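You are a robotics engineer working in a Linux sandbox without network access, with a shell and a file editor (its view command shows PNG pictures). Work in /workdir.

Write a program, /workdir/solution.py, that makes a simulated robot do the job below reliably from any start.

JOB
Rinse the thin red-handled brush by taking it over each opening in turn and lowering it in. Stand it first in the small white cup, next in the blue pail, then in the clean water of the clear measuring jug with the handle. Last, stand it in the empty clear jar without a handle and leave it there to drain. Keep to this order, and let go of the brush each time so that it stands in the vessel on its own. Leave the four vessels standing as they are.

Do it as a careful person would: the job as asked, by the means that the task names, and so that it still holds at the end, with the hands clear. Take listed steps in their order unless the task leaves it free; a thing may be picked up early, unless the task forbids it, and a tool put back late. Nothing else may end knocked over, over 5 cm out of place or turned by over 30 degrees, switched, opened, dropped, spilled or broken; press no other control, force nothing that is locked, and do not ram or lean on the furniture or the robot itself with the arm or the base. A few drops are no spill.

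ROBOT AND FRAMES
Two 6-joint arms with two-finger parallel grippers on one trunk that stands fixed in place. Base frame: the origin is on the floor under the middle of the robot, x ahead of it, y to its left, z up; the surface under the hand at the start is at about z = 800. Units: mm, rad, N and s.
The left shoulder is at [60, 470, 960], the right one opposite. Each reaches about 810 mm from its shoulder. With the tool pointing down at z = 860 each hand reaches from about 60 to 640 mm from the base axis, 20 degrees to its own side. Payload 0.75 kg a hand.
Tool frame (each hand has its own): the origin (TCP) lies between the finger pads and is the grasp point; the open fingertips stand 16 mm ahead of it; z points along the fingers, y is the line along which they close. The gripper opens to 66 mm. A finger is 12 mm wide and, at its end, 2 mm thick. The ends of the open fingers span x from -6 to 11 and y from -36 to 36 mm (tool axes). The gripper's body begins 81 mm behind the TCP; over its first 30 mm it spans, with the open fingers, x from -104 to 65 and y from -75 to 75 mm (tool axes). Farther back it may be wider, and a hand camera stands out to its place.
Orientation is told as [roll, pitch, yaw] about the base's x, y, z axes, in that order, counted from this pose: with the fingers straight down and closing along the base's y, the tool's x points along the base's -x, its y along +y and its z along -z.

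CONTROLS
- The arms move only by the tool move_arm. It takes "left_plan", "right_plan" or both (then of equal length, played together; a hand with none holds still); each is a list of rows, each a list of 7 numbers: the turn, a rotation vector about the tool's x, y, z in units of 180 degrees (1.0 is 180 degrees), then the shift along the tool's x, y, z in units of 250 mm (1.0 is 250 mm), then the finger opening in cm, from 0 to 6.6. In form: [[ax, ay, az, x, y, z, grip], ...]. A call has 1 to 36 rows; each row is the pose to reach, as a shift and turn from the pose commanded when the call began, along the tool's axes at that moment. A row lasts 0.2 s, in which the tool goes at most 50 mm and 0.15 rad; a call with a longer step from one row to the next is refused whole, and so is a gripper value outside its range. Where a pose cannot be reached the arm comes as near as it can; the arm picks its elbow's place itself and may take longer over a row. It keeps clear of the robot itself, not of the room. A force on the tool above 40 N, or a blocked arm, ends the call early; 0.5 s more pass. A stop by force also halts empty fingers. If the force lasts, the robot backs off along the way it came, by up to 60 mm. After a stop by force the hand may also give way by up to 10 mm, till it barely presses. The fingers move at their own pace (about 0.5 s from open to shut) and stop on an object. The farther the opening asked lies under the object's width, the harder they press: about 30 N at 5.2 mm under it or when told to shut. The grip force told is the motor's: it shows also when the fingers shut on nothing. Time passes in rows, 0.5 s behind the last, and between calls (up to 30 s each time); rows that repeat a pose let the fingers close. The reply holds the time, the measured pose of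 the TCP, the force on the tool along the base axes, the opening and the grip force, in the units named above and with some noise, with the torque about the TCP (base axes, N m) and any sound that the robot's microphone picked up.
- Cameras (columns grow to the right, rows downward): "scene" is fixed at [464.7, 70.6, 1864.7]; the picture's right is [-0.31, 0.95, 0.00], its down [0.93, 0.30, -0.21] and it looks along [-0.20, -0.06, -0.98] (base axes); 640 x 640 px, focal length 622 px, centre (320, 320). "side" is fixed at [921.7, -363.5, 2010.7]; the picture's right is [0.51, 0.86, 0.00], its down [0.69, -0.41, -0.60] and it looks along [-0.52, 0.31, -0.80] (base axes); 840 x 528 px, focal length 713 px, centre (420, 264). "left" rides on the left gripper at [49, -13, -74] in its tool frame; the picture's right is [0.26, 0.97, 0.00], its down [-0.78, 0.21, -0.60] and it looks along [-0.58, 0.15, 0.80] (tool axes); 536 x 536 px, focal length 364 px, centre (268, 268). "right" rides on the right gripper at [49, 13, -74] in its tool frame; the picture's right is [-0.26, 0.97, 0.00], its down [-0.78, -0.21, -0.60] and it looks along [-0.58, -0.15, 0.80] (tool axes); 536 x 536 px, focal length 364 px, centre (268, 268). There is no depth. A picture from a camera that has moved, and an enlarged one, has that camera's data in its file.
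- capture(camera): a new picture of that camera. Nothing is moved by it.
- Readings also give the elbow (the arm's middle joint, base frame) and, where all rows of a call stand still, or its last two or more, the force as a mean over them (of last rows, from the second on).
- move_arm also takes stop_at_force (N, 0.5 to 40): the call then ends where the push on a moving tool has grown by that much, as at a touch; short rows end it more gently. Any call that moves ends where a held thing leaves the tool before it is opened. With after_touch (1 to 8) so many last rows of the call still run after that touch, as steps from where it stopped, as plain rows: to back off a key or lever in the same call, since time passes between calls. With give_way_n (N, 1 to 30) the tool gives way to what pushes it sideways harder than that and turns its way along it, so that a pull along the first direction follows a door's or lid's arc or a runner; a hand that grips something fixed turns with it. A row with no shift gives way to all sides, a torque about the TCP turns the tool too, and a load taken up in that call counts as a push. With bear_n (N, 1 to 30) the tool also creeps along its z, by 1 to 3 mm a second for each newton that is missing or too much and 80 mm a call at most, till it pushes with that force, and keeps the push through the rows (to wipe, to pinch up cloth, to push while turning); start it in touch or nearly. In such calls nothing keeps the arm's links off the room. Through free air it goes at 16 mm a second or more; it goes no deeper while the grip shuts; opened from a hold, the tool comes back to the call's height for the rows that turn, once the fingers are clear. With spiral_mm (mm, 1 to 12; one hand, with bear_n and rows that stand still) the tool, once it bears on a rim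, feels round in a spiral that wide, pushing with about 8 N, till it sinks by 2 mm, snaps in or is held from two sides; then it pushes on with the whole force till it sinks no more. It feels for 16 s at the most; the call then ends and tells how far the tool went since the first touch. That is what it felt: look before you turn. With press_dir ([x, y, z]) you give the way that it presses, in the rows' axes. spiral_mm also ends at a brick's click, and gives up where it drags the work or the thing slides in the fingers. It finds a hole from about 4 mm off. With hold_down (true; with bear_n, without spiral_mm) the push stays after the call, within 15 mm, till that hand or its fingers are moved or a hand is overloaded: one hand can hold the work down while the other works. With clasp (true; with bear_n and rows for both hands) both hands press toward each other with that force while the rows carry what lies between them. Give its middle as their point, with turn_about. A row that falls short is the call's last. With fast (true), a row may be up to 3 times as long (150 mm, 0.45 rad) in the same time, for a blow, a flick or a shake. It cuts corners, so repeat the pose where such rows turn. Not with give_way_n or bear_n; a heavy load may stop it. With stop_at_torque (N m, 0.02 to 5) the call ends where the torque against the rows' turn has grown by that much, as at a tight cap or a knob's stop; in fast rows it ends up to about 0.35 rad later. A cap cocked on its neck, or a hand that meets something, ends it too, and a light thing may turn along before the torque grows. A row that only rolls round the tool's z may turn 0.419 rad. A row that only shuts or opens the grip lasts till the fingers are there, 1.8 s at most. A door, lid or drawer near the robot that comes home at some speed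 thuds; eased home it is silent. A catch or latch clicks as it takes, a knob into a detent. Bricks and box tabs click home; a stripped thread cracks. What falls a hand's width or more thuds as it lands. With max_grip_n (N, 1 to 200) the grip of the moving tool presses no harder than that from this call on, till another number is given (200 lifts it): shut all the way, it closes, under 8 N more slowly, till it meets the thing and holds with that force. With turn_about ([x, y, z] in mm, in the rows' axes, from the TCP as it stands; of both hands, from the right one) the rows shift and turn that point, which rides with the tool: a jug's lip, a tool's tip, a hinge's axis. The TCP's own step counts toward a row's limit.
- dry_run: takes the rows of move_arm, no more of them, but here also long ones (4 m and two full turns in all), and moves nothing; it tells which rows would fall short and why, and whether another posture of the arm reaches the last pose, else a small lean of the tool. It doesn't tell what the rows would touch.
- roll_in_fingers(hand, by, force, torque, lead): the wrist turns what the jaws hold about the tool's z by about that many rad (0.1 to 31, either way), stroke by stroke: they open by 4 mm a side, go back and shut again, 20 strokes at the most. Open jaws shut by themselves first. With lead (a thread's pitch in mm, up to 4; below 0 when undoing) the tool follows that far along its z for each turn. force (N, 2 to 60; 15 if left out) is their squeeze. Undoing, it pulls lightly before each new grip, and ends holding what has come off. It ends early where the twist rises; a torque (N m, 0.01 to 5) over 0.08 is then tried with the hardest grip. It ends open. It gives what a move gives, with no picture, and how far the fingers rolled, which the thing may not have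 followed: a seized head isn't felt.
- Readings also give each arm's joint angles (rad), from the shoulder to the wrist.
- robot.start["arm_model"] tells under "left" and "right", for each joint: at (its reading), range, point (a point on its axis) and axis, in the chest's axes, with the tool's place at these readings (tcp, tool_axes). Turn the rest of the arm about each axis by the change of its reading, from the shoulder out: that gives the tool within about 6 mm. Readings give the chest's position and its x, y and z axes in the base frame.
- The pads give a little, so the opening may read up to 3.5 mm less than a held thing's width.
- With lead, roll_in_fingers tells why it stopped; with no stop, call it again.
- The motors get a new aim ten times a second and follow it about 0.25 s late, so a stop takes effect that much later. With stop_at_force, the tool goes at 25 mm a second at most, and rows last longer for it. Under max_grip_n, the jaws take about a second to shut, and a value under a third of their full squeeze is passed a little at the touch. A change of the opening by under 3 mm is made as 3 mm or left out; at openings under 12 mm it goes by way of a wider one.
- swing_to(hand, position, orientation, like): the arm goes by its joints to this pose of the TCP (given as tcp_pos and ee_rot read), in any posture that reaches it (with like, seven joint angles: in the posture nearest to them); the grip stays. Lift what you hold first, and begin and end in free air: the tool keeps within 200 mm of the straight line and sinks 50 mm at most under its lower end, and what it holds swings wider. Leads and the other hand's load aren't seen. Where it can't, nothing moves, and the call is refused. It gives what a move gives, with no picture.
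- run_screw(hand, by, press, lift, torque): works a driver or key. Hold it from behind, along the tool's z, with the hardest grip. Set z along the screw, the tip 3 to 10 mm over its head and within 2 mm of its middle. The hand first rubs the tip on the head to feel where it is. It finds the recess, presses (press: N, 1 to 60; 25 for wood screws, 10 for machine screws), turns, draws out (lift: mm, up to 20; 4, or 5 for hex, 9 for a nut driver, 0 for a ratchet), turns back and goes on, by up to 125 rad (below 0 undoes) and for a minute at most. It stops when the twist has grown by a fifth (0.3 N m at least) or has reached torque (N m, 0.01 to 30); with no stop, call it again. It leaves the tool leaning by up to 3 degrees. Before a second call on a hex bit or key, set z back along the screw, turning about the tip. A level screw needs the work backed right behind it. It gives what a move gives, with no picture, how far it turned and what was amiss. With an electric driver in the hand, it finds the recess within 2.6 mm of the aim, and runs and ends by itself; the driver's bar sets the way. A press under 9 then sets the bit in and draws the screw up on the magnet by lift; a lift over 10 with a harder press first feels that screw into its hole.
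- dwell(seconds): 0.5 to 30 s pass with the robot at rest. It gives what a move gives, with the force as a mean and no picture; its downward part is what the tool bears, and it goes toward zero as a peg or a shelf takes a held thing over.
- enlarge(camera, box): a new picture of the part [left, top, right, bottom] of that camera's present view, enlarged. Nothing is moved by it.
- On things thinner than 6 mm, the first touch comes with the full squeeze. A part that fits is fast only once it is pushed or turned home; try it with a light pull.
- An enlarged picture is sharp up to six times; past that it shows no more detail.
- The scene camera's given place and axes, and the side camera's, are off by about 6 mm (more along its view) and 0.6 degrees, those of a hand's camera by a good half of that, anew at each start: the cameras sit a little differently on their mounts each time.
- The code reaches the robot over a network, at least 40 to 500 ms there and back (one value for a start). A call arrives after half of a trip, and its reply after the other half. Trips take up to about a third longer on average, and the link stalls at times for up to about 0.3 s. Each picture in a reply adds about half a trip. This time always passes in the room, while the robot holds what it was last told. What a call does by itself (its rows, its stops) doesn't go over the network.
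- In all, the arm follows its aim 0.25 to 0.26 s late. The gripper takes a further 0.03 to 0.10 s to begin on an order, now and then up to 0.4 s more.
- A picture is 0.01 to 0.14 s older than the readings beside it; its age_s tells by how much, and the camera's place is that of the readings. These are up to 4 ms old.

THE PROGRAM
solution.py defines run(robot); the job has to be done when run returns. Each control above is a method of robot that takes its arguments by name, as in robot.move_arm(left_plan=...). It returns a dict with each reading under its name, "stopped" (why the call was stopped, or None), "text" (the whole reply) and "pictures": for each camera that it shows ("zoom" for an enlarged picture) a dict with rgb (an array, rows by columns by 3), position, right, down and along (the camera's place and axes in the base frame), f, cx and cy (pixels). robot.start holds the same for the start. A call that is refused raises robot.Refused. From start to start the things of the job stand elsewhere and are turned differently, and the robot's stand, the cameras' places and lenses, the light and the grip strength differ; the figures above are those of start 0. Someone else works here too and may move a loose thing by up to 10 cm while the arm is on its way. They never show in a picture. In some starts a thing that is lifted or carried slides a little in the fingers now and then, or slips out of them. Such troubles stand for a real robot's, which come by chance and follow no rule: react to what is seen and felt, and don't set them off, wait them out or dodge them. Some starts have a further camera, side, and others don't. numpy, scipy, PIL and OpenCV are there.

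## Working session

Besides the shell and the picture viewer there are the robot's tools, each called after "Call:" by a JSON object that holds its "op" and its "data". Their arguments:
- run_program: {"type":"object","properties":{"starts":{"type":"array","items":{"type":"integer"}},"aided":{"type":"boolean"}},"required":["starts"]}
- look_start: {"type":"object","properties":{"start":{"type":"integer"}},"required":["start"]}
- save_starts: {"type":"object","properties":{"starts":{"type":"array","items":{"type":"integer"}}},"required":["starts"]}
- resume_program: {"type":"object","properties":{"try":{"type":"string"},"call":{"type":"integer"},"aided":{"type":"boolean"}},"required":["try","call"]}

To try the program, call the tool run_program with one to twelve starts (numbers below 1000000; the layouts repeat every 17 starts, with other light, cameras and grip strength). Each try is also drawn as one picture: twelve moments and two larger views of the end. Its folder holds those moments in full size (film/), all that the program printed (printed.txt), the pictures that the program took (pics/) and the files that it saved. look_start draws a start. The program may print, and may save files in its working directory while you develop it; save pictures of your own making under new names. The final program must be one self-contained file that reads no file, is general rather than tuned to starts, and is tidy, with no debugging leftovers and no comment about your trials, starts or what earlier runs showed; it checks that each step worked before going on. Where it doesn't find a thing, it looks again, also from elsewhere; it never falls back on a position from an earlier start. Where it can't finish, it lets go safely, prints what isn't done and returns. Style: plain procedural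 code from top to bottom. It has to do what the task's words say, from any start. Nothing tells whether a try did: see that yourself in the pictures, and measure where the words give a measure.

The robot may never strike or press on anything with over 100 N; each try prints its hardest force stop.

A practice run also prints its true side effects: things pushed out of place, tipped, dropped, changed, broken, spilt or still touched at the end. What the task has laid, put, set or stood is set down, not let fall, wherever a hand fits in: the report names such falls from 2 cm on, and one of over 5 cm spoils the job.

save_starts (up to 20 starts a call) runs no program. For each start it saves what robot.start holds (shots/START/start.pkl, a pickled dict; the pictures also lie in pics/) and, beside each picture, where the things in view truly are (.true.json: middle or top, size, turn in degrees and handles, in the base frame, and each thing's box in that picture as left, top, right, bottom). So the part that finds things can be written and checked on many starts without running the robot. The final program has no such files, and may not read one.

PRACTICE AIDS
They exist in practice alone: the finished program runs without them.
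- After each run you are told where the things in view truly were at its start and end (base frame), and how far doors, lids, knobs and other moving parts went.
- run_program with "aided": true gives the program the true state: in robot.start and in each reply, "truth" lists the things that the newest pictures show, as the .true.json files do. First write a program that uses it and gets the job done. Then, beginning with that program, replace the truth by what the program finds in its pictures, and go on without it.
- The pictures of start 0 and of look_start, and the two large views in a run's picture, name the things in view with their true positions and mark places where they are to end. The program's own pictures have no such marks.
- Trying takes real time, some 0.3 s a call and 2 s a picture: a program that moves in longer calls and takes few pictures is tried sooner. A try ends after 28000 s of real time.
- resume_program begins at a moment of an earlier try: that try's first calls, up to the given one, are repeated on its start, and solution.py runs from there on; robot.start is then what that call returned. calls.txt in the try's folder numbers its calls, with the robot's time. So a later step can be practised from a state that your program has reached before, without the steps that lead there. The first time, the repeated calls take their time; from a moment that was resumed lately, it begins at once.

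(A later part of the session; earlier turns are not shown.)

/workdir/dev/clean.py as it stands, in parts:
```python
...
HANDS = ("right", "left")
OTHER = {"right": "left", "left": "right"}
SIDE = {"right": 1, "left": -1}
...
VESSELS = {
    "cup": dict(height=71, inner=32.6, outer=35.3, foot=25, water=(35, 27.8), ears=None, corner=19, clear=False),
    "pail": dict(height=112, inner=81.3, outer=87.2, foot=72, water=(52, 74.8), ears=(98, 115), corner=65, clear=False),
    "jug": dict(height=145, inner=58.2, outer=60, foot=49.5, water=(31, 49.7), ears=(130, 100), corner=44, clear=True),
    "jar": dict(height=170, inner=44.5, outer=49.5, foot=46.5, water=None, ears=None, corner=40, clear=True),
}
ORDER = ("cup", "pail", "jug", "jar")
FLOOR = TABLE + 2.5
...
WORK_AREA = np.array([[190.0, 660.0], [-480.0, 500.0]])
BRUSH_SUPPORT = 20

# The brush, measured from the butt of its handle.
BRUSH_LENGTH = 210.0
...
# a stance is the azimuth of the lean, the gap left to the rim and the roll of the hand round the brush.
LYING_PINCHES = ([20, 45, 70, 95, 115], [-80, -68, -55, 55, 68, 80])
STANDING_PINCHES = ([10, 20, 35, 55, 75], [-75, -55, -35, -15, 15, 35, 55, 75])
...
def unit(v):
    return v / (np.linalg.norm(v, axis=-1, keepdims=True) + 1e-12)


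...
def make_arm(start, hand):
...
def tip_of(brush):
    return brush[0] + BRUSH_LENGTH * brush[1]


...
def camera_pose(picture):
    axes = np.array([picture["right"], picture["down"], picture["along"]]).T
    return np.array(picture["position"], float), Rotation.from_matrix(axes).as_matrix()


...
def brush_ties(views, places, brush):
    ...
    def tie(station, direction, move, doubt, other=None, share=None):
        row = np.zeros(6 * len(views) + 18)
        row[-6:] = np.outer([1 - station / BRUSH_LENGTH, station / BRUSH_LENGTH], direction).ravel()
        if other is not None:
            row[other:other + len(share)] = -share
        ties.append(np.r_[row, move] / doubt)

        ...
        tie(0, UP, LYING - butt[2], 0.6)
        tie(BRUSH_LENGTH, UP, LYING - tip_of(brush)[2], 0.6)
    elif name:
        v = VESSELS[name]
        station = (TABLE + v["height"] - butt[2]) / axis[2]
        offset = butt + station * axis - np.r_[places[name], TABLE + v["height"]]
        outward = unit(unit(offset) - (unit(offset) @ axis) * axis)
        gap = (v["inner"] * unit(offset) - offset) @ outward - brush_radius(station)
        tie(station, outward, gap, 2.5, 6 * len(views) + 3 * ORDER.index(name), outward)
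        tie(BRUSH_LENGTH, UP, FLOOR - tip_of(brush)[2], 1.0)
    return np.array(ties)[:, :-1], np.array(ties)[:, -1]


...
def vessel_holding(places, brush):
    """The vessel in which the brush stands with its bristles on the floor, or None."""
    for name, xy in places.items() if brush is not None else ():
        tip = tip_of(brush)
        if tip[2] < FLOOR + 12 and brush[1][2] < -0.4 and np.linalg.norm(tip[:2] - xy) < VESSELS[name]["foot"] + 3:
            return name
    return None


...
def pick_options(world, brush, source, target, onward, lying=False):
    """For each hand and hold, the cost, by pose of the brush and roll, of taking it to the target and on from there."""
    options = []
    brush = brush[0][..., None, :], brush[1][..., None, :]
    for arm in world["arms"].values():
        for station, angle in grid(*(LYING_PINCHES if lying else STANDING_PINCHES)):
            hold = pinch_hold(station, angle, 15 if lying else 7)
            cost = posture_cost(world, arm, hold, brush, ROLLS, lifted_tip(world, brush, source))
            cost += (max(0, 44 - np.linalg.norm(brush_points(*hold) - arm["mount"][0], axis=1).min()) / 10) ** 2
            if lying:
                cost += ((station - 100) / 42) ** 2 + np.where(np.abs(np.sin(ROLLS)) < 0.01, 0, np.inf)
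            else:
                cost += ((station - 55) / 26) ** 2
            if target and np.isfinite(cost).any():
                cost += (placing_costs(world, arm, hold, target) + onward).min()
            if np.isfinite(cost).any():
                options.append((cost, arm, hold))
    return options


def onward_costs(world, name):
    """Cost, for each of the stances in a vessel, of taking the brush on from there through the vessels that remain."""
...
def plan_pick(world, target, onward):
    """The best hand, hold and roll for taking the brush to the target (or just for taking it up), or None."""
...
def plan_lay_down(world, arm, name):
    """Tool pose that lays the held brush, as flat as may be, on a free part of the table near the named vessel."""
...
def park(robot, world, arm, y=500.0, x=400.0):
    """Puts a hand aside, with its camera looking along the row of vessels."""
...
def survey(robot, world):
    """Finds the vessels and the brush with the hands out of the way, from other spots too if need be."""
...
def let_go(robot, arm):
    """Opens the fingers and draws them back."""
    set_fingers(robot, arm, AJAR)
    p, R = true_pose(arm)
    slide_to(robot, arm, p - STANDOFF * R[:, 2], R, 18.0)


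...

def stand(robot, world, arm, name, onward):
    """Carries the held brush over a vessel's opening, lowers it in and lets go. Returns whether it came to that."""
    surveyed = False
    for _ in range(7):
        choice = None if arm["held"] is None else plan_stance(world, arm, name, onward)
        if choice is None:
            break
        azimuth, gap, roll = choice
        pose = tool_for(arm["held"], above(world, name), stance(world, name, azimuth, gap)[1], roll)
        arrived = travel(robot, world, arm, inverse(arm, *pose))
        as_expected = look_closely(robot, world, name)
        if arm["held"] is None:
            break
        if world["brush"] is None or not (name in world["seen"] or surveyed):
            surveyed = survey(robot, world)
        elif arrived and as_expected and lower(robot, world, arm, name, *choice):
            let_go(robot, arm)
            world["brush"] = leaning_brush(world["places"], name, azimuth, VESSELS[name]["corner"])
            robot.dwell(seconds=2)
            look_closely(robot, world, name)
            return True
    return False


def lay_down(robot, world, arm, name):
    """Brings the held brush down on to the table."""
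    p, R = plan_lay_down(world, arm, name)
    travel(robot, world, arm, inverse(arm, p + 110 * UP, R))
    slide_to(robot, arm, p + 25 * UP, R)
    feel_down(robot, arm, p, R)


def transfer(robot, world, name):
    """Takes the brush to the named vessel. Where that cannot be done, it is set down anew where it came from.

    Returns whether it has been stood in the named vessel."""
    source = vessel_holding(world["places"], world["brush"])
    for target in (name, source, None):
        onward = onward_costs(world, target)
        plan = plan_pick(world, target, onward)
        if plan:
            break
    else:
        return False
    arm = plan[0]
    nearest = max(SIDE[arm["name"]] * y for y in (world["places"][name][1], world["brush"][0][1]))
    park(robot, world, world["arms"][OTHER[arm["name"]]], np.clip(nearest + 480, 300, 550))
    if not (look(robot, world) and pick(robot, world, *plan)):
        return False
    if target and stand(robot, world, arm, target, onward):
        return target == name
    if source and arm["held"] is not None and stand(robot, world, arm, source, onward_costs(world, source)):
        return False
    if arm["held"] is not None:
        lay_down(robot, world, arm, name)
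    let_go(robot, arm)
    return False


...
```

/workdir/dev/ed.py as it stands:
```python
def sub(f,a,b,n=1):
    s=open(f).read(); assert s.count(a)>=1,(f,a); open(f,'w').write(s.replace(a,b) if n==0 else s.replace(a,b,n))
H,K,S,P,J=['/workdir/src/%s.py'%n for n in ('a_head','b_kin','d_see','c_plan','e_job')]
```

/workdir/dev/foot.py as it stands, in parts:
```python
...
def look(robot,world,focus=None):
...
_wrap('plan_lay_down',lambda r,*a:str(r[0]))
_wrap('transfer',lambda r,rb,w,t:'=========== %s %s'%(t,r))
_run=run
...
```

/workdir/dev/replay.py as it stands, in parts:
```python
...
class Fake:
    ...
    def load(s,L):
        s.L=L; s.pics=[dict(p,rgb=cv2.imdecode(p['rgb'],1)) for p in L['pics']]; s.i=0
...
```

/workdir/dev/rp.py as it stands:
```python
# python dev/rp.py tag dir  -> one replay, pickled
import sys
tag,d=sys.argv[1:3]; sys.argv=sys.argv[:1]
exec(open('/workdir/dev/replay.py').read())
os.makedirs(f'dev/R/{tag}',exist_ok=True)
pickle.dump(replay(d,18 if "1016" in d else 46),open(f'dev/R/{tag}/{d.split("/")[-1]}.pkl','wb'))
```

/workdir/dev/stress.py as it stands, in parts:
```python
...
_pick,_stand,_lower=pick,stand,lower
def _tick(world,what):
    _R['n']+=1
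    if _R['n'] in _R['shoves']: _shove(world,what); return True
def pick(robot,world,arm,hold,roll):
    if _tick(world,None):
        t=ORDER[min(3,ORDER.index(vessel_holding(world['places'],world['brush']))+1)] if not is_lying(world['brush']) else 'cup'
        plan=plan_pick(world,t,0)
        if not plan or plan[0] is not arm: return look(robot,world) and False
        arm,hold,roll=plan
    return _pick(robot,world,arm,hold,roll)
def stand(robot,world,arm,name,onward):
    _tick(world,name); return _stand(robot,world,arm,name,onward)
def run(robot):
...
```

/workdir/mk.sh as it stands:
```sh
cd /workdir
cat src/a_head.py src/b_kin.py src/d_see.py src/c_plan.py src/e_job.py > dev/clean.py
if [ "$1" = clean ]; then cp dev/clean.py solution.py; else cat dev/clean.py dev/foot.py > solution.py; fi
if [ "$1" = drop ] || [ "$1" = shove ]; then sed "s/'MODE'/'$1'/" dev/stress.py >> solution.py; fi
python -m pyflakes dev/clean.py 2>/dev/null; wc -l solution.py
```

View /workdir/dev/a.png

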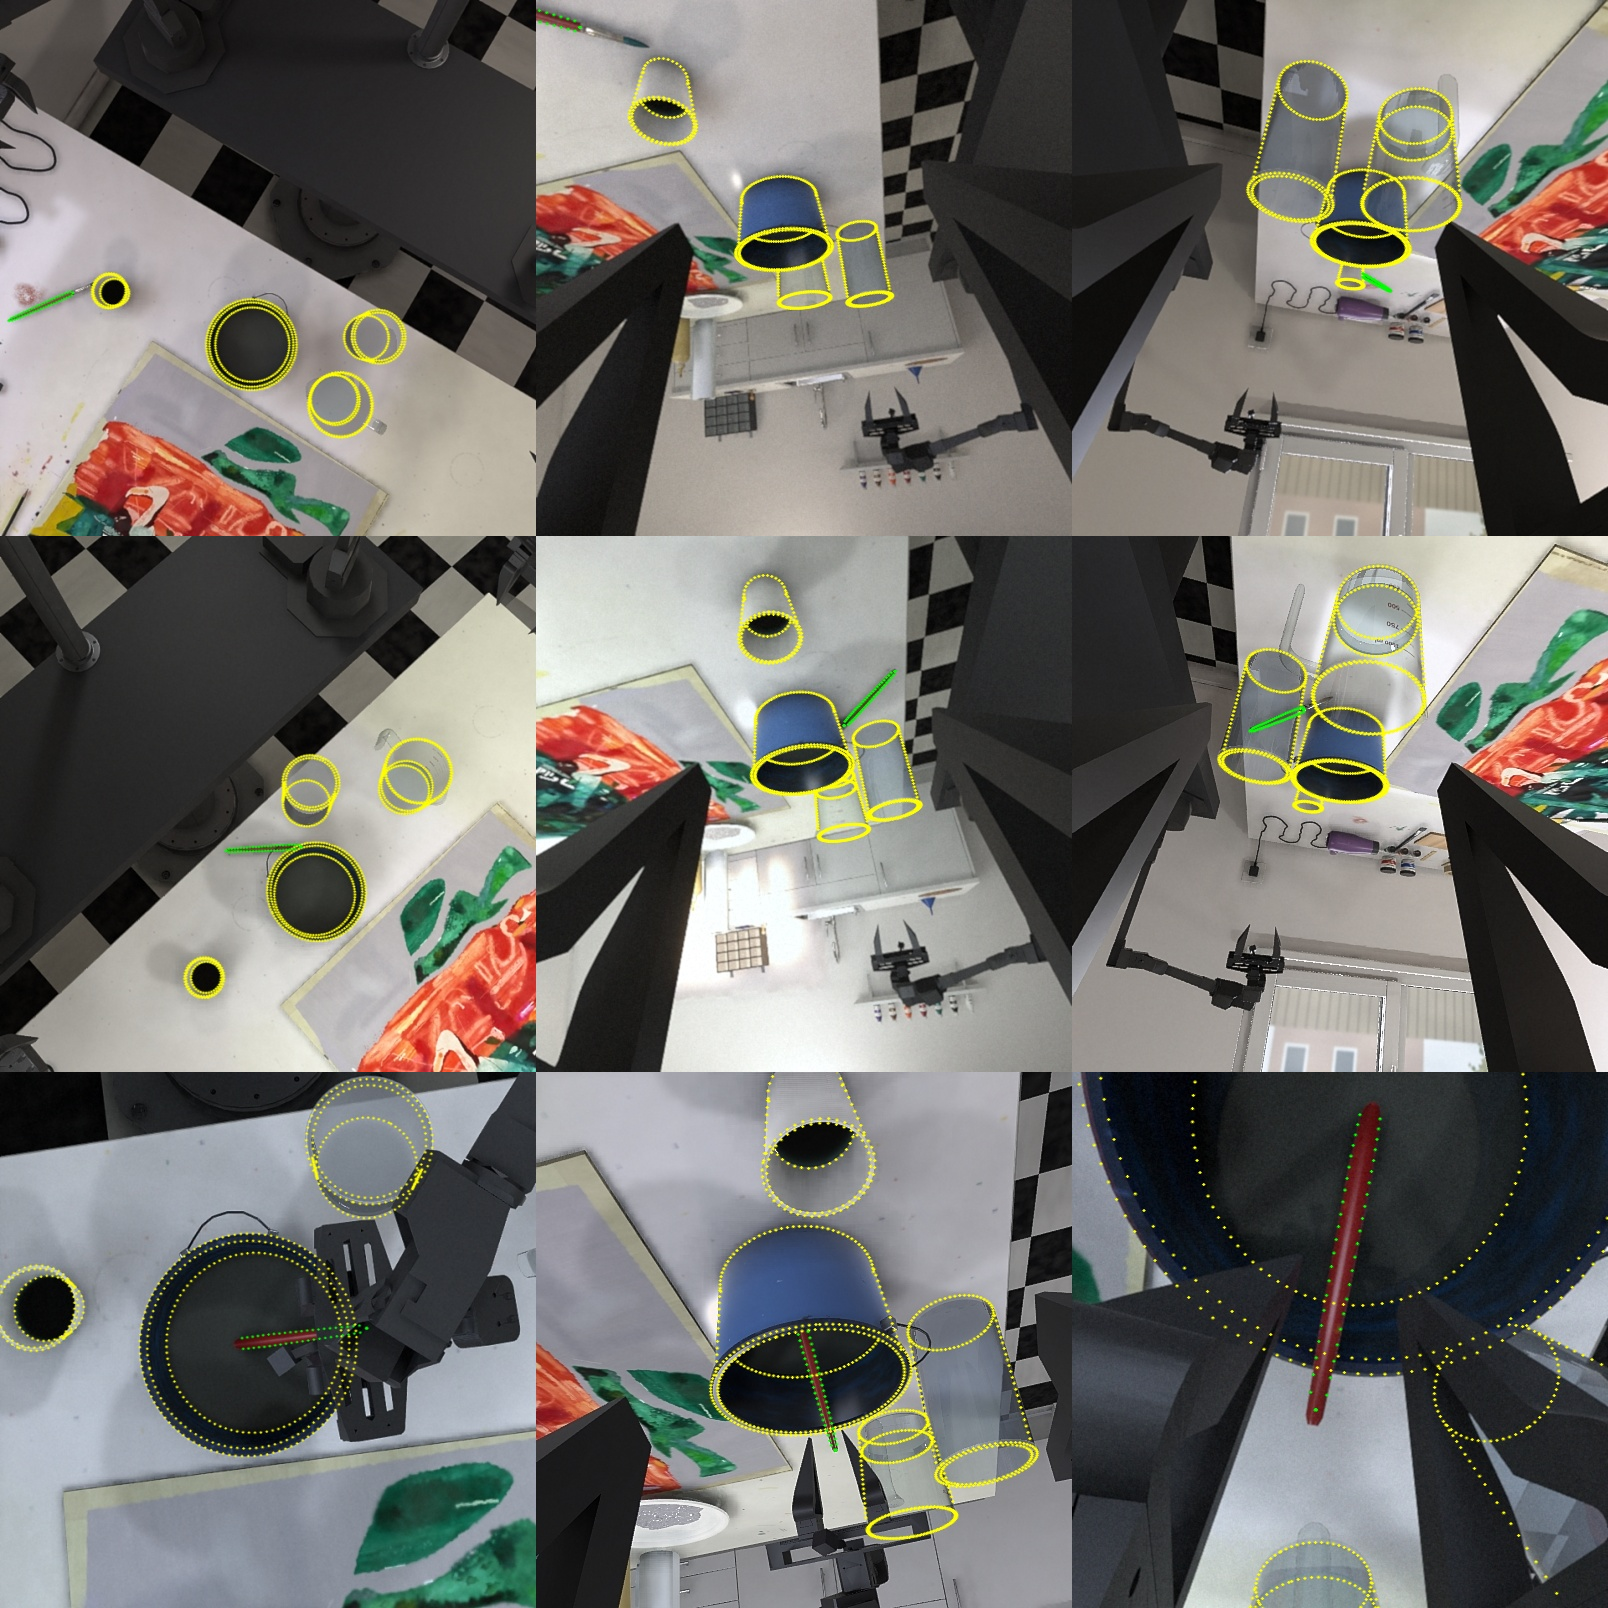

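```bash
cd /workdir; python - <<'E'
exec(open('dev/ed.py').read())
s=open(J).read()
s=s[:s.index('def transfer(')]+'''def transfer(robot, world, names):
    """Takes the brush to the first of the named vessels that it can be brought to, or else to a better place on the table.

    Returns the vessel in which it has been stood, or None."""
    for skipped, target in enumerate(names + (None,)):
        plan = plan_pick(world, target, onward_costs(world, target))
        if plan:
            break
    else:
        return None
    arm = plan[0]
    nearest = max(SIDE[arm["name"]] * y for y in (world["places"][target or names[0]][1], world["brush"][0][1]))
    park(robot, world, world["arms"][OTHER[arm["name"]]], np.clip(nearest + 480, 300, 550))
    if not (look(robot, world) and pick(robot, world, *plan)):
        return None
    for name in names[skipped:]:
        if arm["held"] is not None and stand(robot, world, arm, name):
            return name
    if arm["held"] is not None:
        lay_down(robot, world, arm, names[0])
    let_go(robot, arm)
    return None


def run(robot):
    world = dict(places={}, seen=[], gone=[], brush=None, scene=camera_pose(robot.start["pictures"]["scene"]),
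                 arms={hand: make_arm(robot.start, hand) for hand in HANDS})
    if not survey(robot, world):
        missing = [name for name in ORDER if name not in world["places"]] + ["brush"] * (world["brush"] is None)
        print("Nothing done. Not found:", ", ".join(missing))
        return
    # A step counts once the brush is seen standing where it was set down. From an earlier vessel, the rinsing goes on anew.
    step = 0
    for _ in range(TRANSFERS):
        stood = transfer(robot, world, ORDER[step::-1])
        confirmed = stood in ORDER[:-1] and stood == vessel_holding(world["places"], world["brush"])
        if not (confirmed or survey(robot, world)):
            break
        name = vessel_holding(world["places"], world["brush"])
        if name in ORDER[:step] or name == stood == ORDER[step]:
            step = ORDER.index(name) + 1
        if step == len(ORDER):
            print("Done: the brush has stood in the cup, the pail and the jug, and is left in the jar.")
            return
    print("Not done: the brush has yet to be stood in the", ", ".join(ORDER[step:]))
'''
open(J,'w').write(s)
sub(J,'def stand(robot, world, arm, name, onward):','def stand(robot, world, arm, name):')
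sub(J,'    surveyed = False\n','    surveyed, onward = False, onward_costs(world, name)\n')
sub(H,"BRUSH_SUPPORT = 20\n","BRUSH_SUPPORT = 20\nTRANSFERS = 16\n")
sub(H,"LYING_PINCHES = ([20, 45, 70, 95, 115], [-80, -68, -55, 55, 68, 80])","LYING_PINCHES = ([20, 45, 70, 95, 115, 140], [-125, -105, -80, -68, -55, 55, 68, 80, 105, 125])")
sub(P,"cost += ((station - 100) / 42) ** 2 + np.where(","cost += ((station - 100) / 42) ** 2 + 10 * (abs(angle) > 90) + np.where(")
sub(S,'''        tip = tip_of(brush)
        if tip[2] < FLOOR + 12 and brush[1][2] < -0.4 and np.linalg.norm(tip[:2] - xy) < VESSELS[name]["foot"] + 3:
            return name
''','''        v, tip, axis = VESSELS[name], tip_of(brush), brush[1]
        if tip[2] < FLOOR + 12 and axis[2] < -0.4:
            halfway_up = tip + v["height"] / 2 * axis / axis[2]
            if np.linalg.norm(halfway_up[:2] - xy) < v["foot"] + 3:
                return name
''')
sub(S,'''        tie(station, outward, gap, 2.5, 6 * len(views) + 3 * ORDER.index(name), outward)
''','''        vessel, toe = 6 * len(views) + 3 * ORDER.index(name), np.r_[tip_of(brush)[:2] - places[name], 0]
        tie(station, outward, gap, 2.5, vessel, outward)
        if np.linalg.norm(toe) > v["corner"] - 2:
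            tie(BRUSH_LENGTH, unit(toe), v["corner"] + 2 - np.linalg.norm(toe), 2.5, vessel, unit(toe))
''')
sub('dev/foot.py',"'=========== %s %s'%(t,r))","'=========== %s %s'%(t[0],r==t[0] or r))")
sub('dev/stress.py',"def stand(robot,world,arm,name,onward):\n    _tick(world,name); return _stand(robot,world,arm,name,onward)","def stand(robot,world,arm,name):\n    _tick(world,name); return _stand(robot,world,arm,name)")
E
sh mk.sh
cat > dev/t5.py <<'E'
exec(open('/workdir/dev/lib.py').read())
for f in ('runs/012_start4001/look15.pkl','runs/012_start4003/look29.pkl','runs/012_start4003/look34.pkl'):
    w=pickle.load(open(f,'rb'))['world']; b=w['brush']; print(f,b[0],tip_of(b))
    for t in ORDER[::-1]+(None,):
        t0=time.time(); r=plan_pick(w,t,onward_costs(w,t))
        print('  ',t,r and (r[0]['name'],round((np.array([3,0,15])-r[1][0])@r[1][1]),round(np.degrees(np.arctan2(r[1][1][0],r[1][1][2])))),'%.1f'%(time.time()-t0))
        if r and t is None:
            r[0]['held']=r[1]; print('   lay',plan_lay_down(w,r[0],'pail')[0])
E
timeout 300 python dev/t5.py; cat dev/t3.py
```

```text
1213 solution.py
runs/012_start4001/look15.pkl [ 736.73 -459.22  804.79] [ 565.84 -337.16  804.74]
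   jar None 0.2
   jug None 1.7
   pail None 3.1
   cup None 5.6
   None ('right', 70, 125) 0.2
   lay [ 452.13 -174.73  818.71]
runs/012_start4003/look29.pkl [299.62 -63.41 804.43] [436.33  95.99 804.65]
   jar ('right', 20, -68) 0.3
   jug None 1.7
   pail ('right', 45, -68) 3.4
   cup ('right', 45, -68) 5.5
   None ('right', 45, -68) 0.2
   lay [ 338.77 -274.65  819.73]
runs/012_start4003/look34.pkl [ 338.59 -317.44  804.63] [ 334.96 -107.47  804.62]
   jar ('right', 20, -55) 1.5
   jug None 2.1
   pail ('right', 70, -55) 4.2
   cup ('right', 115, -80) 7.7
   None ('right', 115, -80) 0.2
   lay [ 338.61 -181.24  819.99]
exec(open('dev/lib.py').read())
for i in map(int,sys.argv[1:]):
    world=shotworld(i)
    o=[]; t0=time.time()
    for n in ORDER:
        on=onward_costs(world,n); r=plan_pick(world,n,on)
        if r is None: o.append('NONE'); break
        arm,hold,roll=r; b=world['brush']; src=vessel_holding(world['places'],b)
        c1=posture_cost(world,arm,hold,(b[0][None],b[1][None]),np.array([roll]),lifted_tip(world,b,src))[0]
        arm['q']=inverse(arm,*tool_for(hold,lifted_tip(world,b,src),b[1],roll)); arm['held']=hold
        ch=plan_stance(world,arm,n,on)
        c2=placing_costs(world,arm,hold,n)[(STANCES==ch).all(1)][0]
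        o.append('%s s%.0f a%.0f r%.0f c%.1f > az%.0f g%.0f r%.0f c%.1f'%(arm['name'][0],(np.array([3,0,9])-hold[0])@hold[1],np.degrees(np.arcsin(hold[1][0])),np.degrees(roll),c1,*(ch*[57.3,1,57.3]),c2))
        arm['held']=None; world['brush']=leaning_brush(world['places'],n,ch[0],VESSELS[n]['corner'])
    print(i,' | '.join(o),'%.0fs'%(time.time()-t0),flush=True)
```

```bash
cd /workdir; python - <<'E'
exec(open('dev/ed.py').read())
sub(J,'def stand(robot, world, arm, name):','def stand(robot, world, arm, name, onward):')
sub(J,'    surveyed, onward = False, onward_costs(world, name)\n','    surveyed = False\n')
sub(J,'''        plan = plan_pick(world, target, onward_costs(world, target))
''','''        onward = onward_costs(world, target)
        plan = plan_pick(world, target, onward)
''')
sub(J,'''stand(robot, world, arm, name):
            return name''','''stand(robot, world, arm, name, onward if name == target else onward_costs(world, name)):
            return name''')
sub('dev/stress.py',"def stand(robot,world,arm,name):\n    _tick(world,name); return _stand(robot,world,arm,name)","def stand(robot,world,arm,name,onward):\n    _tick(world,name); return _stand(robot,world,arm,name,onward)")
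E
sh mk.sh; seq 0 16 | OMP_NUM_THREADS=1 timeout 500 xargs -P2 -n1 python dev/t3.py | sort -n | cut -c1-230; (ls -d runs/009* runs/010* | nohup xargs -P2 -n1 python dev/rp.py g2 > dev/g2.log 2>&1 &)
```

```text
1214 solution.py
0 r s67 a-55 r0 c0.4 > az315 g6 r30 c0.8 | r s56 a55 r180 c0.1 > az150 g18 r150 c1.2 | l s77 a35 r180 c1.7 > az165 g32 r225 c1.8 | l s22 a15 r240 c0.8 > az120 g18 r0 c0.4 15s
1 r s94 a80 r180 c0.1 > az300 g6 r195 c1.3 | r s56 a55 r180 c0.1 > az180 g18 r150 c1.9 | l s56 a55 r180 c0.0 > az240 g18 r180 c0.7 | l s21 a55 r210 c0.5 > az255 g18 r180 c0.8 17s
2 r s94 a80 r180 c0.1 > az330 g6 r195 c1.4 | r s76 a55 r180 c0.1 > az165 g6 r165 c0.3 | l s77 a35 r180 c1.8 > az180 g18 r195 c0.7 | l s21 a55 r210 c0.5 > az240 g18 r180 c0.8 18s
3 r s113 a-68 r0 c0.3 > az300 g6 r15 c1.0 | r s56 a-55 r0 c0.1 > az165 g18 r330 c1.8 | l s76 a-55 r30 c2.7 > az225 g6 r0 c1.1 | l s21 a55 r210 c0.5 > az270 g18 r180 c0.7 17s
4 r s93 a68 r180 c0.1 > az330 g6 r195 c0.9 | r s56 a-55 r15 c0.1 > az150 g18 r330 c1.2 | l s11 a55 r210 c2.0 > az240 g6 r195 c0.3 | l s21 a55 r210 c0.5 > az285 g18 r180 c0.7 15s
5 r s93 a68 r180 c0.1 > az330 g6 r195 c1.0 | r s56 a-55 r0 c0.0 > az165 g18 r330 c1.8 | l s76 a-55 r30 c2.7 > az240 g6 r0 c1.1 | l s21 a55 r210 c0.5 > az285 g18 r180 c0.7 17s
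6 r s93 a-68 r0 c0.1 > az285 g6 r30 c1.1 | r s56 a-55 r15 c0.1 > az165 g32 r315 c2.8 | l s12 a-15 r0 c1.7 > az150 g6 r15 c0.2 | l s22 a15 r240 c0.9 > az120 g18 r0 c0.5 14s
7 r s67 a-55 r0 c0.4 > az135 g6 r330 c0.9 | l s37 a-15 r180 c0.4 > az90 g18 r0 c1.2 | l s77 a35 r180 c1.3 > az105 g18 r180 c0.6 | l s21 a55 r150 c0.5 > az345 g18 r180 c0.7 18s
8 r s114 a80 r180 c0.0 > az330 g6 r180 c1.3 | r s56 a-55 r0 c0.0 > az165 g18 r330 c1.8 | l s76 a-55 r30 c2.7 > az240 g6 r0 c1.1 | l s21 a55 r210 c0.5 > az285 g18 r180 c0.7 18s
9 r s114 a80 r180 c0.8 > az300 g6 r195 c1.3 | r s37 a15 r180 c0.0 > az195 g18 r180 c1.2 | l s76 a-55 r15 c0.2 > az240 g6 r0 c1.1 | l s21 a55 r210 c0.5 > az285 g18 r180 c0.7 21s
10 r s114 a80 r180 c0.2 > az315 g6 r180 c1.3 | r s76 a55 r180 c0.1 > az150 g6 r165 c0.3 | l s12 a-15 r0 c1.7 > az180 g6 r0 c0.2 | l s21 a55 r210 c0.6 > az255 g18 r180 c0.8 17s
11 r s94 a80 r180 c0.1 > az315 g6 r195 c1.3 | r s56 a55 r180 c0.1 > az180 g18 r150 c1.9 | l s56 a55 r180 c0.0 > az240 g18 r180 c0.7 | l s21 a55 r210 c0.5 > az270 g18 r180 c0.8 21s
12 r s114 a80 r180 c0.1 > az300 g6 r195 c1.4 | r s57 a35 r180 c0.0 > az180 g32 r135 c2.7 | l s12 a-15 r0 c2.7 > az195 g6 r15 c0.2 | l s22 a15 r240 c0.9 > az120 g18 r0 c0.4 15s
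13 r s93 a68 r180 c0.1 > az285 g6 r225 c1.4 | r s37 a15 r180 c0.0 > az195 g18 r180 c1.2 | l s76 a-55 r15 c0.2 > az255 g6 r0 c1.1 | l s21 a55 r210 c0.5 > az270 g18 r180 c0.8 17s
14 r s94 a80 r180 c0.1 > az345 g6 r180 c1.3 | r s56 a-55 r0 c0.0 > az165 g18 r330 c1.2 | l s76 a-55 r15 c0.2 > az225 g6 r0 c1.1 | l s21 a55 r210 c0.5 > az270 g18 r180 c0.7 16s
15 r s113 a-68 r0 c0.6 > az315 g6 r15 c1.0 | r s56 a55 r195 c0.1 > az150 g32 r135 c2.7 | l s12 a-15 r0 c1.7 > az165 g6 r15 c0.3 | l s22 a15 r240 c0.8 > az90 g18 r0 c0.5 12s
16 r s93 a-68 r0 c0.1 > az180 g6 r315 c1.6 | l s57 a35 r330 c1.7 > az105 g18 r180 c1.2 | l s77 a35 r180 c2.2 > az135 g18 r165 c0.7 | l s22 a15 r120 c0.8 > az120 g18 r0 c0.5 14s
```

```bash
cd /workdir; sleep 570; ls dev/R/g2 | wc -l
```

```text
15
```

```bash
cd /workdir; while pgrep -f rp.py >/dev/null; do sleep 5; done; cat dev/g2.log; python - <<'E'
import pickle,glob,numpy as np
np.set_printoptions(precision=2,suppress=True,linewidth=200)
for tag in('g1','g2'):
    R=sum([pickle.load(open(f,'rb')) for f in sorted(glob.glob(f'/workdir/dev/R/{tag}/*.pkl'))],[])
    print(tag,len(R),sum(not r['ok'] for r in R))
    for v in('cup','pail','jug','jar'):
        E=np.array([r['err'] for r in R if 'err' in r and r['v']==v and r['held'] is None and r['n']>5])
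        print('  ',v,len(E),'rms',np.sqrt((E**2).mean(0)),'p95',np.percentile(np.abs(E),95,axis=0))
E
```

```text
g1 662 26
   cup 74 rms [0.96 1.57 1.68 1.24 0.96 1.02] p95 [2.02 3.24 3.05 2.7  1.83 1.96]
   pail 122 rms [0.84 1.19 2.56 1.87 1.39 0.47] p95 [1.82 2.43 4.69 4.02 2.27 0.85]
   jug 72 rms [1.15 1.34 2.75 1.92 1.67 0.81] p95 [2.   2.81 3.86 3.5  2.86 1.44]
   jar 25 rms [1.42 1.81 2.77 1.9  2.61 1.1 ] p95 [2.46 3.58 4.36 3.24 4.94 1.86]
g2 662 26
   cup 74 rms [0.97 1.6  1.45 1.08 0.96 1.01] p95 [1.93 3.41 2.82 2.08 1.76 1.96]
   pail 122 rms [0.88 1.13 1.84 0.95 1.01 0.52] p95 [2.03 2.32 3.58 1.91 1.9  1.15]
   jug 72 rms [1.15 1.34 2.53 1.73 1.36 0.8 ] p95 [2.03 2.79 3.62 3.33 2.45 1.49]
   jar 25 rms [1.45 1.77 3.15 2.17 4.   1.06] p95 [2.75 3.3  5.45 4.15 8.08 1.8 ]
```

```bash
cd /workdir; python - <<'E'
exec(open('dev/ed.py').read())
sub(S,'''        if np.linalg.norm(toe) > v["corner"] - 2:
            tie(BRUSH_LENGTH, unit(toe), v["corner"] + 2 - np.linalg.norm(toe), 2.5, vessel, unit(toe))
''','''        if np.linalg.norm(toe) > v["corner"] + 1:
            tie(BRUSH_LENGTH, unit(toe), v["corner"] + 1 - np.linalg.norm(toe), 2.5, vessel, unit(toe))
''')
E
sh mk.sh shove; python -c "import ast;ast.parse(open('solution.py').read())"
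```

```text
1268 solution.py
```

Call:
{"op": "run_program", "data": {"starts": [4008,4009,4010,4011,4012,4013,4014,4015], "aided": true}}

```text
start 4008: the program ran to its end; ended at 381 s after 235 calls; force stops 0; side effects: none; picture: runs/013_start4008/film.png
truly, at the start (base frame, mm): red round brush middle [350.0, -120.0, 805.0], turned 90.0 degrees; mixing cup middle [434.0, -88.0, 836.0], turned 9.0 degrees; water pail middle [468.0, 50.0, 856.0], turned 90.0 degrees; measuring jug middle [491.0, 343.0, 872.0], turned 97.0 degrees; clear water jar middle [321.0, 233.0, 885.0], turned -3.0 degrees; pail's wire loop middle [372.0, 45.0, 898.0], turned to -0.0 degrees (shut 0.0, open 85.0); hair dryer cord middle [434.0, -675.0, 807.0]
truly, at the end (base frame, mm): red round brush middle [316.0, 238.0, 899.0], turned -17.0 degrees; mixing cup middle [434.0, -88.0, 836.0], turned 9.0 degrees; water pail middle [468.0, 50.0, 856.0], turned 90.0 degrees; measuring jug middle [491.0, 342.0, 872.0], turned 97.0 degrees; clear water jar middle [321.0, 233.0, 885.0], turned -3.0 degrees; hair dryer cord middle [434.0, -675.0, 807.0]; hair dryer middle [641.0, -620.0, 835.0], turned 0.0 degrees; hair dryer plug middle [320.0, -848.0, 930.0], turned 180.0 degrees
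truly, parts that move: pail's wire loop turns from 0 (shut) to 85 (open) degrees: -0 at the start, -0 to -0 on the way, -0 at the end; dryer switch slides from 0 (shut) to 13 (open) mm: 0 at the start, 0 to 0 on the way, 0 at the end
Done: the brush has stood in the cup, the pail and the jug, and is left in the jar.

start 4009: the program ran to its end; ended at 348 s after 231 calls; force stops 0; side effects: none; picture: runs/013_start4009/film.png
truly, at the start (base frame, mm): red round brush middle [300.0, -170.0, 805.0], turned 90.0 degrees; mixing cup middle [456.0, -189.0, 836.0], turned 99.0 degrees; water pail middle [418.0, 0.0, 856.0], turned 90.0 degrees; measuring jug middle [392.0, 311.0, 872.0], turned 158.0 degrees; clear water jar middle [280.0, 120.0, 885.0], turned 90.0 degrees; pail's wire loop middle [322.0, -5.0, 898.0], turned to -0.0 degrees (shut 0.0, open 85.0)
truly, at the end (base frame, mm): red round brush middle [270.0, 119.0, 900.0], turned 12.0 degrees; mixing cup middle [456.0, -189.0, 836.0], turned 99.0 degrees; water pail middle [418.0, 0.0, 856.0], turned 90.0 degrees; measuring jug middle [392.0, 311.0, 872.0], turned 158.0 degrees; clear water jar middle [280.0, 120.0, 885.0], turned 90.0 degrees; hair dryer middle [591.0, -670.0, 835.0], turned 0.0 degrees; hair dryer cord middle [384.0, -725.0, 807.0]
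truly, parts that move: pail's wire loop turns from 0 (shut) to 85 (open) degrees: -0 at the start, -0 to -0 on the way, -0 at the end
Done: the brush has stood in the cup, the pail and the jug, and is left in the jar.

start 4010: the program ran to its end; ended at 431 s after 277 calls; force stops 0; side effects: none; picture: runs/013_start4010/film.png
truly, at the start (base frame, mm): red round brush middle [400.0, -170.0, 805.0], turned 90.0 degrees; mixing cup middle [511.0, -238.0, 836.0], turned 36.0 degrees; water pail middle [521.0, -34.0, 856.0], turned -94.0 degrees; measuring jug middle [558.0, 192.0, 872.0], turned 92.0 degrees; clear water jar middle [368.0, 164.0, 885.0], turned -104.0 degrees; pail's wire loop middle [617.0, -36.0, 898.0], turned to -0.0 degrees (shut 0.0, open 85.0)
truly, at the end (base frame, mm): red round brush middle [364.0, 159.0, 898.0], turned 75.0 degrees; mixing cup middle [510.0, -238.0, 836.0], turned 36.0 degrees; water pail middle [521.0, -34.0, 856.0], turned -94.0 degrees; measuring jug middle [558.0, 192.0, 872.0], turned 92.0 degrees; clear water jar middle [368.0, 164.0, 885.0], turned -104.0 degrees; hair dryer cord middle [484.0, -725.0, 807.0]; hair dryer middle [691.0, -670.0, 835.0], turned 0.0 degrees; hair dryer plug middle [370.0, -898.0, 930.0], turned 180.0 degrees
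truly, parts that move: pail's wire loop turns from 0 (shut) to 85 (open) degrees: -0 at the start, -0 to -0 on the way, -0 at the end; dryer switch slides from 0 (shut) to 13 (open) mm: 0 at the start, 0 to 0 on the way, 0 at the end
Done: the brush has stood in the cup, the pail and the jug, and is left in the jar.

start 4011: the program ran to its end; ended at 427 s after 242 calls; force stops 0; side effects: none; picture: runs/013_start4011/film.png
truly, at the start (base frame, mm): red round brush middle [400.0, -120.0, 805.0], turned 90.0 degrees; mixing cup middle [500.0, -95.0, 836.0], turned -70.0 degrees; water pail middle [518.0, 50.0, 856.0], turned 90.0 degrees; measuring jug middle [460.0, 369.0, 872.0], turned 124.0 degrees; clear water jar middle [360.0, 78.0, 885.0], turned -9.0 degrees; pail's wire loop middle [422.0, 45.0, 898.0], turned to -0.0 degrees (shut 0.0, open 85.0)
truly, at the end (base frame, mm): red round brush middle [355.0, 83.0, 899.0], turned -64.0 degrees; mixing cup middle [497.0, -93.0, 836.0], turned -71.0 degrees; water pail middle [518.0, 50.0, 856.0], turned 90.0 degrees; measuring jug middle [460.0, 369.0, 872.0], turned 124.0 degrees; clear water jar middle [360.0, 78.0, 885.0], turned -9.0 degrees; hair dryer cord middle [484.0, -675.0, 807.0]; hair dryer plug middle [370.0, -848.0, 930.0], turned 180.0 degrees; hair dryer middle [691.0, -620.0, 835.0], turned 0.0 degrees
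truly, parts that move: pail's wire loop turns from 0 (shut) to 85 (open) degrees: -0 at the start, -0 to -0 on the way, -0 at the end; dryer switch slides from 0 (shut) to 13 (open) mm: 0 at the start, 0 to 0 on the way, 0 at the end
Done: the brush has stood in the cup, the pail and the jug, and is left in the jar.

start 4012: the program ran to its end; ended at 454 s after 245 calls; force stops 0; side effects: none; picture: runs/013_start4012/film.png
truly, at the start (base frame, mm): red round brush middle [350.0, -220.0, 805.0], turned 90.0 degrees; mixing cup middle [434.0, -233.0, 836.0], turned 59.0 degrees; water pail middle [468.0, -50.0, 856.0], turned 90.0 degrees; measuring jug middle [480.0, 165.0, 872.0], turned 90.0 degrees; clear water jar middle [310.0, 169.0, 885.0], turned 101.0 degrees; pail's wire loop middle [372.0, -55.0, 898.0], turned to -0.0 degrees (shut 0.0, open 85.0)
truly, at the end (base frame, mm): red round brush middle [302.0, 169.0, 900.0], turned -15.0 degrees; mixing cup middle [432.0, -233.0, 836.0], turned 60.0 degrees; water pail middle [467.0, -50.0, 856.0], turned 90.0 degrees; measuring jug middle [480.0, 165.0, 872.0], turned 90.0 degrees; clear water jar middle [310.0, 169.0, 885.0], turned 101.0 degrees; hair dryer middle [641.0, -720.0, 835.0], turned 0.0 degrees; hair dryer cord middle [435.0, -775.0, 807.0]
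truly, parts that move: pail's wire loop turns from 0 (shut) to 85 (open) degrees: -0 at the start, -0 to -0 on the way, -0 at the end
Done: the brush has stood in the cup, the pail and the jug, and is left in the jar.

start 4013: the program ran to its end; ended at 384 s after 249 calls; force stops 0; side effects: none; picture: runs/013_start4013/film.png
truly, at the start (base frame, mm): red round brush middle [300.0, -120.0, 805.0], turned 90.0 degrees; mixing cup middle [434.0, -262.0, 836.0], turned 173.0 degrees; water pail middle [418.0, 50.0, 856.0], turned 90.0 degrees; measuring jug middle [419.0, 304.0, 872.0], turned 111.0 degrees; clear water jar middle [259.0, 243.0, 885.0], turned -5.0 degrees; pail's wire loop middle [322.0, 45.0, 898.0], turned to -0.0 degrees (shut 0.0, open 85.0)
truly, at the end (base frame, mm): red round brush middle [256.0, 235.0, 899.0], turned 74.0 degrees; mixing cup middle [432.0, -263.0, 836.0], turned 175.0 degrees; water pail middle [418.0, 50.0, 856.0], turned 90.0 degrees; measuring jug middle [419.0, 304.0, 872.0], turned 111.0 degrees; clear water jar middle [259.0, 243.0, 885.0], turned -5.0 degrees; dryer switch middle [553.0, -629.0, 855.0], slid to 0.0 (shut 0.0, open 13.0); hair dryer middle [591.0, -620.0, 835.0], turned 0.0 degrees; hair dryer cord middle [384.0, -675.0, 807.0]; hair dryer plug middle [270.0, -848.0, 930.0], turned 180.0 degrees
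truly, parts that move: pail's wire loop turns from 0 (shut) to 85 (open) degrees: -0 at the start, -0 to -0 on the way, -0 at the end; dryer switch slides from 0 (shut) to 13 (open) mm: 0 at the start, 0 to 0 on the way, 0 at the end
Done: the brush has stood in the cup, the pail and the jug, and is left in the jar.

start 4014: the program ran to its end; ended at 380 s after 232 calls; force stops 0; side effects: none; picture: runs/013_start4014/film.png
truly, at the start (base frame, mm): red round brush middle [300.0, -220.0, 805.0], turned 90.0 degrees; mixing cup middle [396.0, -194.0, 836.0], turned 15.0 degrees; water pail middle [409.0, -36.0, 856.0], turned -179.0 degrees; measuring jug middle [430.0, 165.0, 872.0], turned 90.0 degrees; clear water jar middle [275.0, 113.0, 885.0], turned -3.0 degrees; pail's wire loop middle [416.0, -132.0, 898.0], turned to -0.0 degrees (shut 0.0, open 85.0)
truly, at the end (base frame, mm): red round brush middle [271.0, 104.0, 900.0], turned 60.0 degrees; mixing cup middle [394.0, -195.0, 836.0], turned 19.0 degrees; water pail middle [409.0, -36.0, 856.0], turned -179.0 degrees; measuring jug middle [430.0, 165.0, 872.0], turned 90.0 degrees; clear water jar middle [275.0, 113.0, 885.0], turned -3.0 degrees; hair dryer middle [591.0, -720.0, 835.0], turned 0.0 degrees; hair dryer cord middle [384.0, -775.0, 807.0]; pail's wire loop middle [416.0, -132.0, 898.0], turned to -0.0 degrees (shut 0.0, open 85.0)
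truly, parts that move: pail's wire loop turns from 0 (shut) to 85 (open) degrees: -0 at the start, -0 to -0 on the way, -0 at the end
Done: the brush has stood in the cup, the pail and the jug, and is left in the jar.

start 4015: the program ran to its end; ended at 402 s after 245 calls; force stops 0; side effects: none; picture: runs/013_start4015/film.png
truly, at the start (base frame, mm): red round brush middle [350.0, -170.0, 805.0], turned 90.0 degrees; mixing cup middle [427.0, -288.0, 836.0], turned 155.0 degrees; water pail middle [468.0, 0.0, 856.0], turned 90.0 degrees; measuring jug middle [418.0, 301.0, 872.0], turned -33.0 degrees; clear water jar middle [330.0, 120.0, 885.0], turned 90.0 degrees; pail's wire loop middle [372.0, -5.0, 898.0], turned to -0.0 degrees (shut 0.0, open 85.0)
truly, at the end (base frame, mm): red round brush middle [332.0, 112.0, 899.0], turned 118.0 degrees; mixing cup middle [425.0, -288.0, 836.0], turned 157.0 degrees; water pail middle [474.0, 24.0, 856.0], turned 89.0 degrees; measuring jug middle [418.0, 301.0, 872.0], turned -33.0 degrees; clear water jar middle [330.0, 121.0, 885.0], turned 90.0 degrees; hair dryer middle [641.0, -670.0, 835.0], turned 0.0 degrees; hair dryer cord middle [435.0, -725.0, 807.0]
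truly, parts that move: pail's wire loop turns from 0 (shut) to 85 (open) degrees: -0 at the start, -0 to -0 on the way, -0 at the end; dryer switch slides from 0 (shut) to 13 (open) mm: 0 at the start, 0 to 0 on the way, 0 at the end
Done: the brush has stood in the cup, the pail and the jug, and is left in the jar.
```

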